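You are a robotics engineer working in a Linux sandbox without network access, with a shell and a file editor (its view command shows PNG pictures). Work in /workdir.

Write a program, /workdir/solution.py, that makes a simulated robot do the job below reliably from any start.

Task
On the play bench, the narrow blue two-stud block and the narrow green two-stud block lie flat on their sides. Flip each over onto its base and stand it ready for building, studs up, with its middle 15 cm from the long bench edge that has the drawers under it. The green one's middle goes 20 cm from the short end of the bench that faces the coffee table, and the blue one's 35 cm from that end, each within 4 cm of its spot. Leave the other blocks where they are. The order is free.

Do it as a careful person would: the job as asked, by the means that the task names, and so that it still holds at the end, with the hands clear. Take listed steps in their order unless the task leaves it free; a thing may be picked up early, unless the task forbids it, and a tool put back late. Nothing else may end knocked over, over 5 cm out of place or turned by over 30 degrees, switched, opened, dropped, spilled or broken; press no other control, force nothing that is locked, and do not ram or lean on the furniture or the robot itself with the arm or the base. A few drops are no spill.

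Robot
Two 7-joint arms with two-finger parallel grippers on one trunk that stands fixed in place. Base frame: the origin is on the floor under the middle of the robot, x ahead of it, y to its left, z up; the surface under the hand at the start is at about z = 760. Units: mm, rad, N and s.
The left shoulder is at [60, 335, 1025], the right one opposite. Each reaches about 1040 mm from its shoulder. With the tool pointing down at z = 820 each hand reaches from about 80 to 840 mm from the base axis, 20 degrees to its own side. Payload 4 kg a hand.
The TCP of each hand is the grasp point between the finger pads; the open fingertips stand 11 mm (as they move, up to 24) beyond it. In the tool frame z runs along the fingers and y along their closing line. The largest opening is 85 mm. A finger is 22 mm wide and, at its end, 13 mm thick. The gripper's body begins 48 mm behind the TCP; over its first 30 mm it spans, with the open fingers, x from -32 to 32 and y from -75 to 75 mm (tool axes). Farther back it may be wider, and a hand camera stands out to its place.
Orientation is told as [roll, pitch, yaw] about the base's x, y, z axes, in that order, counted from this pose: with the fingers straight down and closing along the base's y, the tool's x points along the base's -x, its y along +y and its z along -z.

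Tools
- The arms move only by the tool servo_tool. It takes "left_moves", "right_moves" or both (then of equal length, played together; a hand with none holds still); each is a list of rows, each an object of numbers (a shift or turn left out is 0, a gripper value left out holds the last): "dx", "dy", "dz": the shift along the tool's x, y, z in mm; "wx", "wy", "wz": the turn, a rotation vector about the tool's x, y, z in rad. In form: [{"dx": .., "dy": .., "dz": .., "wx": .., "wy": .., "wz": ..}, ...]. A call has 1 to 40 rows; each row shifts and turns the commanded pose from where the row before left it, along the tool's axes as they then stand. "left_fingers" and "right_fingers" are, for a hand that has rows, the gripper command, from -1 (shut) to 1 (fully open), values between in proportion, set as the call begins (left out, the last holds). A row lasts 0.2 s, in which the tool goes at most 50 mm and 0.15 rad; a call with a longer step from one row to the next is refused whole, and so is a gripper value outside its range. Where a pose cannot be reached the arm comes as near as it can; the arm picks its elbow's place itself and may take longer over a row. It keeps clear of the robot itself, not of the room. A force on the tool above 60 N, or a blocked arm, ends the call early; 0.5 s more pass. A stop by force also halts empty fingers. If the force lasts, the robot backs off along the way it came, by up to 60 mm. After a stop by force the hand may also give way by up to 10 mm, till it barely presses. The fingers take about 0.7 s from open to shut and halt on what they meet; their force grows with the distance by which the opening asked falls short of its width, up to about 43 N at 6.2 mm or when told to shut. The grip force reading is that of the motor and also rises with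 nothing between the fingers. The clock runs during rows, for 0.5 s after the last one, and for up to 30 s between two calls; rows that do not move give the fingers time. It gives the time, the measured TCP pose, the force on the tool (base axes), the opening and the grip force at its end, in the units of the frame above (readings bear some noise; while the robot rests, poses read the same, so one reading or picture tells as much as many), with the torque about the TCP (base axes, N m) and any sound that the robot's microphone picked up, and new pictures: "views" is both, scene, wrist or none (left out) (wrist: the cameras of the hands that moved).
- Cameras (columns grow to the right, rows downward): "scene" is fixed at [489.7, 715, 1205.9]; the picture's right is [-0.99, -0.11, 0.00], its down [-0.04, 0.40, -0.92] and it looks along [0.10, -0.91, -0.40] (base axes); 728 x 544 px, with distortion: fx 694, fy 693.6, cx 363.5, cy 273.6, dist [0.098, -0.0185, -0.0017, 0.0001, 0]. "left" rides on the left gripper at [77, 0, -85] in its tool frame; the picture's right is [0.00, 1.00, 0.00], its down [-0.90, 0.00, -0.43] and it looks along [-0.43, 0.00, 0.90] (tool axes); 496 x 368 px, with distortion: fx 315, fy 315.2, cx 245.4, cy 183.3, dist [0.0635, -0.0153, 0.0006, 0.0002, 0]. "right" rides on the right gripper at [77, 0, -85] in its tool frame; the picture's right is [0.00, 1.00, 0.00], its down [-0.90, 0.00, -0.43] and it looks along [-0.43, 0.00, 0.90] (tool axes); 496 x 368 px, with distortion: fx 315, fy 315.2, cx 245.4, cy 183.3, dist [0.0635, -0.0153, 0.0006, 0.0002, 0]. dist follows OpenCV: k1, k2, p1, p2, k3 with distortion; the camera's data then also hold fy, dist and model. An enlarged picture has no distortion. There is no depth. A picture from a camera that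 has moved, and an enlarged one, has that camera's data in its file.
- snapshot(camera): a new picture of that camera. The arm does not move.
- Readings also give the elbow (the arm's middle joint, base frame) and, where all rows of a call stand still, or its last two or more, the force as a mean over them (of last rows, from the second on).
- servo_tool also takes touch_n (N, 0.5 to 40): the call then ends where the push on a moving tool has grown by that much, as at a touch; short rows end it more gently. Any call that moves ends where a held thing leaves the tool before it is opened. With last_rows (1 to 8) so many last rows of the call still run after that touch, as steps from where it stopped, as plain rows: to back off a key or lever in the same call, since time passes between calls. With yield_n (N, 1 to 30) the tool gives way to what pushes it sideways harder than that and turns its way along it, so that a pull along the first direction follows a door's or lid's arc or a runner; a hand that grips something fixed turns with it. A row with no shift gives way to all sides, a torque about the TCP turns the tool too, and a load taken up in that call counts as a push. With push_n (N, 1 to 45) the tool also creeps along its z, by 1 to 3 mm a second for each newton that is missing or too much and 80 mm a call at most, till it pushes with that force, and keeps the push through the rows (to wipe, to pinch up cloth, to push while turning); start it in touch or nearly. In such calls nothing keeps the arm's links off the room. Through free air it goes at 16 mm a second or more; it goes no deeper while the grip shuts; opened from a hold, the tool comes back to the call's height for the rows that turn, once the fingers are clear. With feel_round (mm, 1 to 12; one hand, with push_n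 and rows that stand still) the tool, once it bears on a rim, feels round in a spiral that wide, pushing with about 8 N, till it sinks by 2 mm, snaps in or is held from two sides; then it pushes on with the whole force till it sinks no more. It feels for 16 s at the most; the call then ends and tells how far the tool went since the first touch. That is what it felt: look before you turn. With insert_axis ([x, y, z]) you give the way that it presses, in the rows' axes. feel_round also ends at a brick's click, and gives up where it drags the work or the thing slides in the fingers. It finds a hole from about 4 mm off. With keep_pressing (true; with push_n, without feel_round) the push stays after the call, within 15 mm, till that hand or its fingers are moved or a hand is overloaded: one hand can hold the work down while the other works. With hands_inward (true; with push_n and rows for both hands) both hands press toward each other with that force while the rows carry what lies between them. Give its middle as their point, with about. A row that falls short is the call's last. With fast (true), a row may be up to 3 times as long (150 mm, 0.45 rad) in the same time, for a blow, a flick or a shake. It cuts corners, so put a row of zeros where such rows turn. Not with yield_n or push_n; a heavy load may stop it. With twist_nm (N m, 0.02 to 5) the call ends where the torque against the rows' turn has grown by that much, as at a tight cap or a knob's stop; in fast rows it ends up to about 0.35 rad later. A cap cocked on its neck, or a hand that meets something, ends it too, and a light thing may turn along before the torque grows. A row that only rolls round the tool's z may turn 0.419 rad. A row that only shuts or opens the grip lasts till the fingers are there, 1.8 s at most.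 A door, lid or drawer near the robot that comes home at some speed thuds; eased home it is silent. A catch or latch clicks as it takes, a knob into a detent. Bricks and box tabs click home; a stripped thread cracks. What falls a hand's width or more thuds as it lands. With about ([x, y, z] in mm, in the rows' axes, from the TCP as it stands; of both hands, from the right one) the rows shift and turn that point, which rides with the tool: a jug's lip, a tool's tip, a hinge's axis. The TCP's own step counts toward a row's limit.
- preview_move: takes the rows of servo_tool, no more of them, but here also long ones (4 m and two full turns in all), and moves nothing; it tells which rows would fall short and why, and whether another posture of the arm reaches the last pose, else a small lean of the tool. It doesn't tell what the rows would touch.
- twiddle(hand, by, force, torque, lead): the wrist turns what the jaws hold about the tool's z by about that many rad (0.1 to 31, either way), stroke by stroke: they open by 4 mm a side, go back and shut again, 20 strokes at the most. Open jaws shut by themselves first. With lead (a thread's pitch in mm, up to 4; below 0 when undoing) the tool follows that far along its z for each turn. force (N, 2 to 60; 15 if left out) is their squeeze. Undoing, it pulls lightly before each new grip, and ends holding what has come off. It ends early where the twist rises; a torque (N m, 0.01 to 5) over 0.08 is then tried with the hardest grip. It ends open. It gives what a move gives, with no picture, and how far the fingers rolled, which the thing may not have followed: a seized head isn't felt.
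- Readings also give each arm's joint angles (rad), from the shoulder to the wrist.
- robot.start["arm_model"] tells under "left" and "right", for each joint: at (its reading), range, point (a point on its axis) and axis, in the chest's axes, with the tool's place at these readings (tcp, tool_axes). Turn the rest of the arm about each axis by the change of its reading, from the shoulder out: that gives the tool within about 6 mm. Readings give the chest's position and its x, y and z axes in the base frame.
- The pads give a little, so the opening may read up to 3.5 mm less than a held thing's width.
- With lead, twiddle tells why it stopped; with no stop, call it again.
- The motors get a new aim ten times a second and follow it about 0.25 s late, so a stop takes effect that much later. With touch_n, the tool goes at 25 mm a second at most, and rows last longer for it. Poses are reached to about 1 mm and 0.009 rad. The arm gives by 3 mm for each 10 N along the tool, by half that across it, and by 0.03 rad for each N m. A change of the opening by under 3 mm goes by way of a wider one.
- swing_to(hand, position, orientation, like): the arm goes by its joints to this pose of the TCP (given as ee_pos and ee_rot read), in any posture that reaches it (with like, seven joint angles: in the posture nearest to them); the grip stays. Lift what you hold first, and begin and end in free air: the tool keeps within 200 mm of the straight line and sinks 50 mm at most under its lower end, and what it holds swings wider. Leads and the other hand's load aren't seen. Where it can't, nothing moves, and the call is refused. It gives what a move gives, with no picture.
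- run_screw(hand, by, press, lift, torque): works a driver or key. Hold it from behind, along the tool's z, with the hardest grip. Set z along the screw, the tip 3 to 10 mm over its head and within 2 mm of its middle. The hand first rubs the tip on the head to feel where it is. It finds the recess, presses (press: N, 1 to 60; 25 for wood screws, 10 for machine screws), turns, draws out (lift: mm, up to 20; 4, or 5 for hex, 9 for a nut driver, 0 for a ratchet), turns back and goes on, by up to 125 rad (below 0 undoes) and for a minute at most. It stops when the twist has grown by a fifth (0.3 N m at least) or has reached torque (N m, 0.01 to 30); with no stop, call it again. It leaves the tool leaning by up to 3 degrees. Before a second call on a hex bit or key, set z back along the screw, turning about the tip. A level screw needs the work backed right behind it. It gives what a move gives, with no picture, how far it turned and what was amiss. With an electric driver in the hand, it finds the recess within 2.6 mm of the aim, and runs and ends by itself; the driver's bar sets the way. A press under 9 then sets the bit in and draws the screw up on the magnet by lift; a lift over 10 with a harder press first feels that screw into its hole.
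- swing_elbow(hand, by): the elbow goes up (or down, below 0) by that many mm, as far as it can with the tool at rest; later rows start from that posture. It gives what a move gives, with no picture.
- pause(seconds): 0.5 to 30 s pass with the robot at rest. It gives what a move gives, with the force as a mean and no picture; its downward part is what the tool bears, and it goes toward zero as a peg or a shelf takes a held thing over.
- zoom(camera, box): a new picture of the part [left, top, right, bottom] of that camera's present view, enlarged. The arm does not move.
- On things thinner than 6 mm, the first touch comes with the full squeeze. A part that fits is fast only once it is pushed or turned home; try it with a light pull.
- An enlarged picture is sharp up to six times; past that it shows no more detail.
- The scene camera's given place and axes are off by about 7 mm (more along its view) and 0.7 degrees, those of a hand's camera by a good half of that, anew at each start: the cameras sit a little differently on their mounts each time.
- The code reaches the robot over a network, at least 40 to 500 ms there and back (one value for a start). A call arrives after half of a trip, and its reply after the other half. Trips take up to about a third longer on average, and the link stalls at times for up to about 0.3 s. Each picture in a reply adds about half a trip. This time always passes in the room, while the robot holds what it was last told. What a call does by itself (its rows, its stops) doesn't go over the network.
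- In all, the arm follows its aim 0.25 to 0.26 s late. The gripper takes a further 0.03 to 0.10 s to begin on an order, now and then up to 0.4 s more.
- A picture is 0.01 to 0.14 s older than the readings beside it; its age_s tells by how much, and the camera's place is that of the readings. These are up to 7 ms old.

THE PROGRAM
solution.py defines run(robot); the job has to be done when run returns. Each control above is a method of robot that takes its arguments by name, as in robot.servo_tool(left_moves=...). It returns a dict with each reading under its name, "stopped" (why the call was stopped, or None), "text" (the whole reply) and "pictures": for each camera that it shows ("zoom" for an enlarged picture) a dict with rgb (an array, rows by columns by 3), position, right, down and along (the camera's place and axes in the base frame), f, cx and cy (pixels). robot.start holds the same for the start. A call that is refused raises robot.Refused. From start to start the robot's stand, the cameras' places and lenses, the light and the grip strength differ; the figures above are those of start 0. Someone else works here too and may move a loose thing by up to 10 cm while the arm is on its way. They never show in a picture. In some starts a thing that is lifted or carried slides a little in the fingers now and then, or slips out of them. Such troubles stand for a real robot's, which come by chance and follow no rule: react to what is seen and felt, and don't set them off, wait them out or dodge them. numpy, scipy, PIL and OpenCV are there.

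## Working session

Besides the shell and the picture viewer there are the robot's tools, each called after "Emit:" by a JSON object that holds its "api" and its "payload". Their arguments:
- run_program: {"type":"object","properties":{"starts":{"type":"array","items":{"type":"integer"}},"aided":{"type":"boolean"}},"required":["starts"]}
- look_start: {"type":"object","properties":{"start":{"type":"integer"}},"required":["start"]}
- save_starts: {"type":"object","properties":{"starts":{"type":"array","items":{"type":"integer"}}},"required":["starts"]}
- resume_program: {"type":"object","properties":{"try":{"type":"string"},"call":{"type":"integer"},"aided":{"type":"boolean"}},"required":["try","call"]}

Start 0 reads:
time_s: 0.0
left_ee_pos: [519.8, 158.8, 1003.3]
left_ee_rot: [0.0, 0.0, 0.0]
left_wrist_force: [0.3, 0.0, 0.4]
left_moment: [0.01, 0.01, -0.02]
left_finger_gap: 85.3
left_finger_force: 0.1
left_joint angles: [0.01, 0.531, -0.572, 1.375, 0.286, 1.318, 2.55]
left_elbow: [272.3, 334.9, 1389.4]
right_ee_pos: [501.2, -210.6, 983.2]
right_ee_rot: [0.0, -0.002, -0.002]
right_wrist_force: [-0.4, 0.0, 1.0]
right_moment: [-0.01, -0.01, 0.01]
right_finger_gap: 85.1
right_finger_force: 0.1
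right_joint angles: [-0.284, 0.553, -0.88, 1.532, 0.44, 1.262, 2.485]
right_elbow: [263.7, -400.7, 1386.5]
chest position: [-0.1, 0.1, 1024.6]
chest axes: [[1.0, -0.0002, 0.0], [0.0002, 1.0, 0.0], [0.0, 0.0, 1.0]]
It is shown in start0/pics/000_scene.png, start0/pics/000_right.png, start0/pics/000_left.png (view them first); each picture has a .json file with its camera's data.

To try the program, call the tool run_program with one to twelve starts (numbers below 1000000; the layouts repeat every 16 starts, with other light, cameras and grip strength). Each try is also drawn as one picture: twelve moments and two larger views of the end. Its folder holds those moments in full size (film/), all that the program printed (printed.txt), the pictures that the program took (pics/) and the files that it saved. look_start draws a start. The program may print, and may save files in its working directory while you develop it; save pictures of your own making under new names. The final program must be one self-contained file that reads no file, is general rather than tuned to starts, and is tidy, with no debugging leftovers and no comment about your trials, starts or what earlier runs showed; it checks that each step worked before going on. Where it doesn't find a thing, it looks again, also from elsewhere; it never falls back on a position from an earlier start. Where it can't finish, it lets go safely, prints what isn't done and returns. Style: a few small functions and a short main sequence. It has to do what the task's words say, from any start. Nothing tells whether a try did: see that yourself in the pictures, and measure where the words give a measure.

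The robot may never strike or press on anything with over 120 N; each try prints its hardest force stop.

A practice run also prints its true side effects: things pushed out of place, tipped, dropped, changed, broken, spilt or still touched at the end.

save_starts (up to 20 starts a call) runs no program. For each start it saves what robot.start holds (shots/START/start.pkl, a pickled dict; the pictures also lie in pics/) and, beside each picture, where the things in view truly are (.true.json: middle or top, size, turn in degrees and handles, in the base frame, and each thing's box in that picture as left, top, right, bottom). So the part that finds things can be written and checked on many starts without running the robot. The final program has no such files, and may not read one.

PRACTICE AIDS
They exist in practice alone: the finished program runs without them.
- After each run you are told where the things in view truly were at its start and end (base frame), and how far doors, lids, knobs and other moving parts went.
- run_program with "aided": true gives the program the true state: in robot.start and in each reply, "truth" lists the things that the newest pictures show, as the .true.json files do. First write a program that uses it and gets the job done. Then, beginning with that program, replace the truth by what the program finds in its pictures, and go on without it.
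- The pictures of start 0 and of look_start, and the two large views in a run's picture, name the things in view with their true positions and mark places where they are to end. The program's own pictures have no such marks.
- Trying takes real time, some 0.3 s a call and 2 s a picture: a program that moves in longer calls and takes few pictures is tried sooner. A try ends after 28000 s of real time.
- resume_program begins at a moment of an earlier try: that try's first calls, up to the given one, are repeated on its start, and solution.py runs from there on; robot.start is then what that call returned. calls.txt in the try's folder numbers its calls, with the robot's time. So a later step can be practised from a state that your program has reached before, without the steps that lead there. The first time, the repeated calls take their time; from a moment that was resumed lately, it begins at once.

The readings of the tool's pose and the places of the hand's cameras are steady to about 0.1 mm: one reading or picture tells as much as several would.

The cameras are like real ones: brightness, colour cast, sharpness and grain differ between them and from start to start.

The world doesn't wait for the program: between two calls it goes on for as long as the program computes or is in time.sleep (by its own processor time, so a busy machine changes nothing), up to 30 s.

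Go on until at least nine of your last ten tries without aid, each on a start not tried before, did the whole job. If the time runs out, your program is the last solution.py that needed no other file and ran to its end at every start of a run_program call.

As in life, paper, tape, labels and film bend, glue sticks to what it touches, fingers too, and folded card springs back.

```bash
cd /workdir; ls -laR . | head -50; cat start0/pics/*.json; nproc; python -c "import cv2,scipy,numpy;print(cv2.__version__,scipy.__version__,numpy.__version__)"
```

```text
.:
total 16
drwxr-xr-x  4 agent agent 4096 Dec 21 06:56 .
drwxr-xr-x 22 root  root  4096 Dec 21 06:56 ..
drwxr-xr-x  2 agent agent 4096 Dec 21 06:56 pics
drwxr-xr-x  3 agent agent 4096 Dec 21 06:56 start0

./pics:
total 8
drwxr-xr-x 2 agent agent 4096 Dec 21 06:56 .
drwxr-xr-x 4 agent agent 4096 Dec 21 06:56 ..

./start0:
total 12
drwxr-xr-x 3 agent agent 4096 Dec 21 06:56 .
drwxr-xr-x 4 agent agent 4096 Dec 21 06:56 ..
drwxr-xr-x 2 agent agent 4096 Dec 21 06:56 pics

./start0/pics:
total 964
drwxr-xr-x 2 agent agent   4096 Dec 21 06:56 .
drwxr-xr-x 3 agent agent   4096 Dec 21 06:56 ..
-rw-r--r-- 1 agent agent    272 Jan  1  1970 000_left.json
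-rw-r--r-- 1 agent agent 213684 Jan  1  1970 000_left.png
-rw-r--r-- 1 agent agent    273 Jan  1  1970 000_right.json
-rw-r--r-- 1 agent agent 224577 Jan  1  1970 000_right.png
-rw-r--r-- 1 agent agent    274 Jan  1  1970 000_scene.json
-rw-r--r-- 1 agent agent 523862 Jan  1  1970 000_scene.png
{"position": [443.1, 159.0, 1087.8], "right": [0.0002, 1.0, -0.0007], "down": [0.9031, 0.0001, 0.4295], "along": [0.4295, -0.0006, -0.9031], "f": 315.0, "cx": 245.4, "cy": 183.3, "fy": 315.2, "dist": [0.0635, -0.0153, 0.0006, 0.0002, 0], "model": "radial", "age_s": 0.052}{"position": [424.6, -210.8, 1068.0], "right": [0.0008, 1.0, 0.0003], "down": [0.9026, -0.0008, 0.4305], "along": [0.4305, -0.0001, -0.9026], "f": 315.0, "cx": 245.4, "cy": 183.3, "fy": 315.2, "dist": [0.0635, -0.0153, 0.0006, 0.0002, 0], "model": "radial", "age_s": 0.032}{"position": [489.7, 715.0, 1205.9], "right": [-0.9944, -0.1058, 0.0], "down": [-0.0424, 0.3982, -0.9163], "along": [0.097, -0.9112, -0.4005], "f": 694.0, "cx": 363.5, "cy": 273.6, "fy": 693.6, "dist": [0.098, -0.0185, -0.0017, 0.0001, 0], "model": "radial", "age_s": 0.066}2
4.12.0 1.16.1 2.3.5
```

View /workdir/start0/pics/000_scene.png

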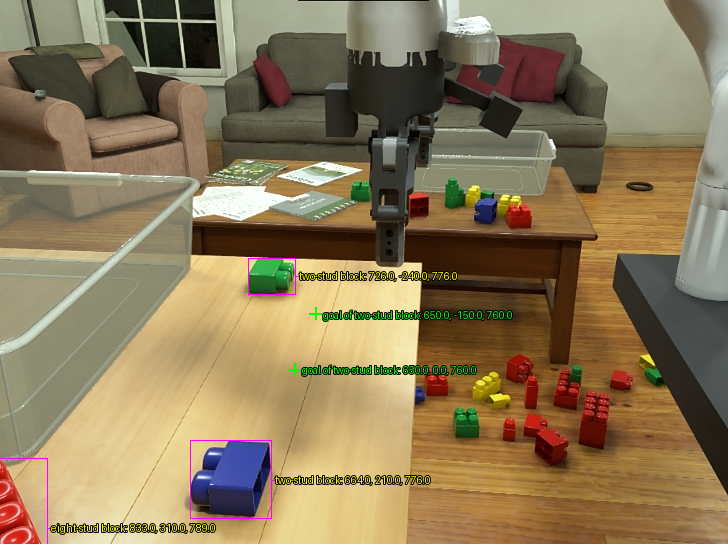

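View /workdir/start0/pics/000_right.png

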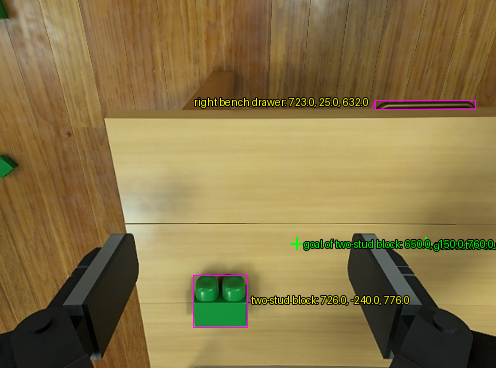

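View /workdir/start0/pics/000_left.png

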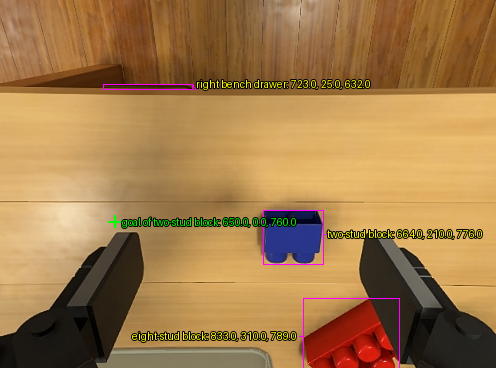

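Emit:
{"api": "save_starts", "payload": {"starts": [0,1,2,3,4,5,6,7,8,9,10,11,12,13,14,15]}}

```text
shots/0: start.pkl, pics/000_scene.true.json, pics/000_right.true.json, pics/000_left.true.json
shots/1: start.pkl, pics/000_scene.true.json, pics/000_right.true.json, pics/000_left.true.json
shots/2: start.pkl, pics/000_scene.true.json, pics/000_right.true.json, pics/000_left.true.json
shots/3: start.pkl, pics/000_scene.true.json, pics/000_right.true.json, pics/000_left.true.json
shots/4: start.pkl, pics/000_scene.true.json, pics/000_right.true.json, pics/000_left.true.json
shots/5: start.pkl, pics/000_scene.true.json, pics/000_right.true.json, pics/000_left.true.json
shots/6: start.pkl, pics/000_scene.true.json, pics/000_right.true.json, pics/000_left.true.json
shots/7: start.pkl, pics/000_scene.true.json, pics/000_right.true.json, pics/000_left.true.json
shots/8: start.pkl, pics/000_scene.true.json, pics/000_right.true.json, pics/000_left.true.json
shots/9: start.pkl, pics/000_scene.true.json, pics/000_right.true.json, pics/000_left.true.json
shots/10: start.pkl, pics/000_scene.true.json, pics/000_right.true.json, pics/000_left.true.json
shots/11: start.pkl, pics/000_scene.true.json, pics/000_right.true.json, pics/000_left.true.json
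shots/12: start.pkl, pics/000_scene.true.json, pics/000_right.true.json, pics/000_left.true.json
shots/13: start.pkl, pics/000_scene.true.json, pics/000_right.true.json, pics/000_left.true.json
shots/14: start.pkl, pics/000_scene.true.json, pics/000_right.true.json, pics/000_left.true.json
shots/15: start.pkl, pics/000_scene.true.json, pics/000_right.true.json, pics/000_left.true.json
```

```bash
cd /workdir; ls shots/0 shots/0/pics; cat shots/0/pics/*.true.json; python -c "
import pickle,pprint
d=pickle.load(open('shots/0/start.pkl','rb'))
for k,v in d.items():
    if k=='pictures':
        for c,p in v.items(): print(c,{a:(b if a!='rgb' else b.shape) for a,b in p.items()})
    else: print(k,repr(v))
"
```

```text
shots/0:
pics
start.pkl

shots/0/pics:
000_left.json
000_left.png
000_left.true.json
000_right.json
000_right.png
000_right.true.json
000_scene.json
000_scene.png
000_scene.true.json
{"time_s": 0.0, "things": [{"name": "two-stud block", "centre": [664.0, 210.0, 776.0], "size": [66.0, 33.0, 58.0], "yaw": -90.0, "tilt": 90, "foot_top_z": [760.0, 793.0], "box": [263, 210, 323, 264]}, {"name": "two-stud block", "centre": [726.0, -240.0, 776.0], "size": [66.0, 33.0, 58.0], "yaw": -90.0, "tilt": 90, "foot_top_z": [760.0, 793.0]}, {"name": "eight-stud block", "centre": [833.0, 310.0, 789.0], "size": [132.0, 66.0, 58.0], "yaw": -47.0, "tilt": 0, "foot_top_z": [760.0, 818.0], "box": [303, 298, 399, 372]}, {"name": "right bench drawer", "centre": [723.0, 25.0, 632.0], "handles": [[510.0, 25.0, 655.0]], "moves": "slides", "axis": [-1.0, 0.0, 0.0], "now": 0.0, "shut_open": [0.0, 360.0], "box": [103, 84, 192, 89]}]}{"time_s": 0.0, "things": [{"name": "two-stud block", "centre": [664.0, 210.0, 776.0], "size": [66.0, 33.0, 58.0], "yaw": -90.0, "tilt": 90, "foot_top_z": [760.0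, 793.0]}, {"name": "two-stud block", "centre": [726.0, -240.0, 776.0], "size": [66.0, 33.0, 58.0], "yaw": -90.0, "tilt": 90, "foot_top_z": [760.0, 793.0], "box": [193, 275, 247, 327]}, {"name": "eight-stud block", "centre": [833.0, 310.0, 789.0], "size": [132.0, 66.0, 58.0], "yaw": -47.0, "tilt": 0, "foot_top_z": [760.0, 818.0]}, {"name": "right bench drawer", "centre": [723.0, 25.0, 632.0], "handles": [[510.0, 25.0, 655.0]], "moves": "slides", "axis": [-1.0, 0.0, 0.0], "now": 0.0, "shut_open": [0.0, 360.0], "box": [375, 100, 475, 109]}]}{"time_s": 0.0, "things": [{"name": "two-stud block", "centre": [664.0, 210.0, 776.0], "size": [66.0, 33.0, 58.0], "yaw": -90.0, "tilt": 90, "foot_top_z": [760.0, 793.0], "box": [190, 440, 271, 518]}, {"name": "two-stud block", "centre": [726.0, -240.0, 776.0], "size": [66.0, 33.0, 58.0], "yaw": -90.0, "tilt": 90, "foot_top_z": [760.0, 793.0], "box": [248, 258, 295, 294]}, {"name": "eight-stud block", "centre": [833.0, 310.0, 789.0], "size": [132.0, 66.0, 58.0], "yaw": -47.0, "tilt": 0, "foot_top_z": [760.0, 818.0], "box": [-11, 458, 47, 552]}, {"name": "right bench drawer", "centre": [723.0, 25.0, 632.0], "handles": [[510.0, 25.0, 655.0]], "moves": "slides", "axis": [-1.0, 0.0, 0.0], "now": 0.0, "shut_open": [0.0, 360.0]}]}stopped None
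text 'time_s: 0.0\nleft_ee_pos: [519.8, 158.8, 1003.3]\nleft_ee_rot: [0.0, 0.0, 0.0]\nleft_wrist_force: [0.3, 0.0, 0.4]\nleft_moment: [0.01, 0.01, -0.02]\nleft_finger_gap: 85.3\nleft_finger_force: 0.1\nleft_joint angles: [0.01, 0.531, -0.572, 1.375, 0.286, 1.318, 2.55]\nleft_elbow: [272.3, 334.9, 1389.4]\nright_ee_pos: [501.2, -210.6, 983.2]\nright_ee_rot: [0.0, -0.002, -0.002]\nright_wrist_force: [-0.4, 0.0, 1.0]\nright_moment: [-0.01, -0.01, 0.01]\nright_finger_gap: 85.1\nright_finger_force: 0.1\nright_joint angles: [-0.284, 0.553, -0.88, 1.532, 0.44, 1.262, 2.485]\nright_elbow: [263.7, -400.7, 1386.5]\nchest position: [-0.1, 0.1, 1024.6]\nchest axes: [[1.0, -0.0002, 0.0], [0.0002, 1.0, 0.0], [0.0, 0.0, 1.0]]'
time_s 0.0
left_ee_pos [519.8, 158.8, 1003.3]
left_ee_rot [0.0, 0.0, 0.0]
left_wrist_force [0.3, 0.0, 0.4]
left_moment [0.01, 0.01, -0.02]
left_finger_gap 85.3
left_finger_force 0.1
left_joint angles [0.01, 0.531, -0.572, 1.375, 0.286, 1.318, 2.55]
left_elbow [272.3, 334.9, 1389.4]
right_ee_pos [501.2, -210.6, 983.2]
right_ee_rot [0.0, -0.002, -0.002]
right_wrist_force [-0.4, 0.0, 1.0]
right_moment [-0.01, -0.01, 0.01]
right_finger_gap 85.1
right_finger_force 0.1
right_joint angles [-0.284, 0.553, -0.88, 1.532, 0.44, 1.262, 2.485]
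right_elbow [263.7, -400.7, 1386.5]
chest position [-0.1, 0.1, 1024.6]
chest axes [[1.0, -0.0002, 0.0], [0.0002, 1.0, 0.0], [0.0, 0.0, 1.0]]
scene {'position': array([ 489.7,  715. , 1205.9]), 'right': array([-0.9944, -0.1058,  0.    ]), 'down': array([-0.0424,  0.3982, -0.9163]), 'along': array([ 0.097 , -0.9112, -0.4005]), 'f': 694.0, 'cx': 363.5, 'cy': 273.6, 'fy': 693.6, 'dist': array([ 0.098 , -0.0185, -0.0017,  0.0001,  0.    ]), 'model': 'radial', 'age_s': 0.066, 'rgb': (544, 728, 3)}
right {'position': array([ 424.6, -210.8, 1068. ]), 'right': array([8.e-04, 1.e+00, 3.e-04]), 'down': array([ 9.026e-01, -8.000e-04,  4.305e-01]), 'along': array([ 4.305e-01, -1.000e-04, -9.026e-01]), 'f': 315.0, 'cx': 245.4, 'cy': 183.3, 'fy': 315.2, 'dist': array([ 0.0635, -0.0153,  0.0006,  0.0002,  0.    ]), 'model': 'radial', 'age_s': 0.032, 'rgb': (368, 496, 3)}
left {'position': array([ 443.1,  159. , 1087.8]), 'right': array([ 2.e-04,  1.e+00, -7.e-04]), 'down': array([9.031e-01, 1.000e-04, 4.295e-01]), 'along': array([ 4.295e-01, -6.000e-04, -9.031e-01]), 'f': 315.0, 'cx': 245.4, 'cy': 183.3, 'fy': 315.2, 'dist': array([ 0.0635, -0.0153,  0.0006,  0.0002,  0.    ]), 'model': 'radial', 'age_s': 0.052, 'rgb': (368, 496, 3)}
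arm_model {'left': {'at': [0.01082, 0.53093, -0.57212, 1.37462, 0.28693, 1.3186, 2.55062], 'range': [[-3.05433, 3.05433], [-2.19911, 2.19911], [-3.05433, 3.05433], [0.03491, 2.53073], [-3.05433, 3.05433], [-2.04204, 2.04204], [-3.05433, 3.05433]], 'point': [[60.0, 330.0, -128.4], [60.1, 335.4, 0.0], [166.7, 340.6, 181.4], [270.1, 334.1, 364.6], [434.7, 216.3, 314.3], [519.8, 159.0, 287.9], [519.7, 158.8, 120.4]], 'axis': [[0.0, 0.0, -1.0], [0.0108, 0.9999, 0.0], [0.5063, -0.0055, 0.8623], [0.4759, 0.8357, -0.2742], [0.804, -0.5398, -0.2495], [0.5574, 0.8303, -0.0001], [0.0001, -0.0002, -1.0]], 'slides': [False, False, False, False, False, False, False], 'tcp': [519.7, 158.8, -21.6], 'tool_axes': [[-1.0, 0.0002, -0.0001], [0.0002, 1.0, -0.0002], [0.0001, -0.0002, -1.0]]}, 'right': {'at': [-0.28536, 0.55414, -0.87947, 1.53188, 0.43947, 1.26257, 2.48605], 'range': [[-3.05433, 3.05433], [-2.19911, 2.19911], [-3.05433, 3.05433], [0.03491, 2.53073], [-3.05433, 3.05433], [-2.04204, 2.04204], [-3.05433, 3.05433]], 'point': [[60.0, -330.0, -128.4], [58.5, -335.2, 0.0], [162.9, -372.4, 178.9], [266.3, -398.5, 360.4], [421.0, -272.4, 300.0], [501.0, -210.8, 268.0], [501.1, -210.5, 100.5]], 'axis': [[0.0, 0.0, 1.0], [0.2814, 0.9596, 0.0], [-0.5049, 0.1481, -0.8504], [-0.4493, 0.7961, 0.4054], [-0.7561, -0.5805, 0.3021], [-0.609, 0.7932, -0.0002], [-0.0012, -0.0007, 1.0]], 'slides': [False, False, False, False, False, False, False], 'tcp': [501.3, -210.4, -41.5], 'tool_axes': [[-1.0, 0.0008, -0.0012], [0.0008, 1.0, 0.0007], [0.0012, 0.0007, -1.0]]}}
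```

```bash
cd /workdir; python -c "
import pickle,numpy as np,cv2
for cam,sc in (('scene',0.66),('left',1),('right',1)):
    ims=[]
    for s in range(16):
        d=pickle.load(open(f'shots/{s}/start.pkl','rb'))
        im=cv2.resize(d['pictures'][cam]['rgb'][:,:,::-1].copy(),None,fx=sc,fy=sc,interpolation=cv2.INTER_AREA)
        cv2.putText(im,str(s),(5,25),0,0.9,(255,255,255),2)
        ims.append(im)
    cv2.imwrite(f'pics/all_{cam}.png',np.vstack([np.hstack(ims[i*4:i*4+4]) for i in range(4)]))
"
```

```text
(no output)
```

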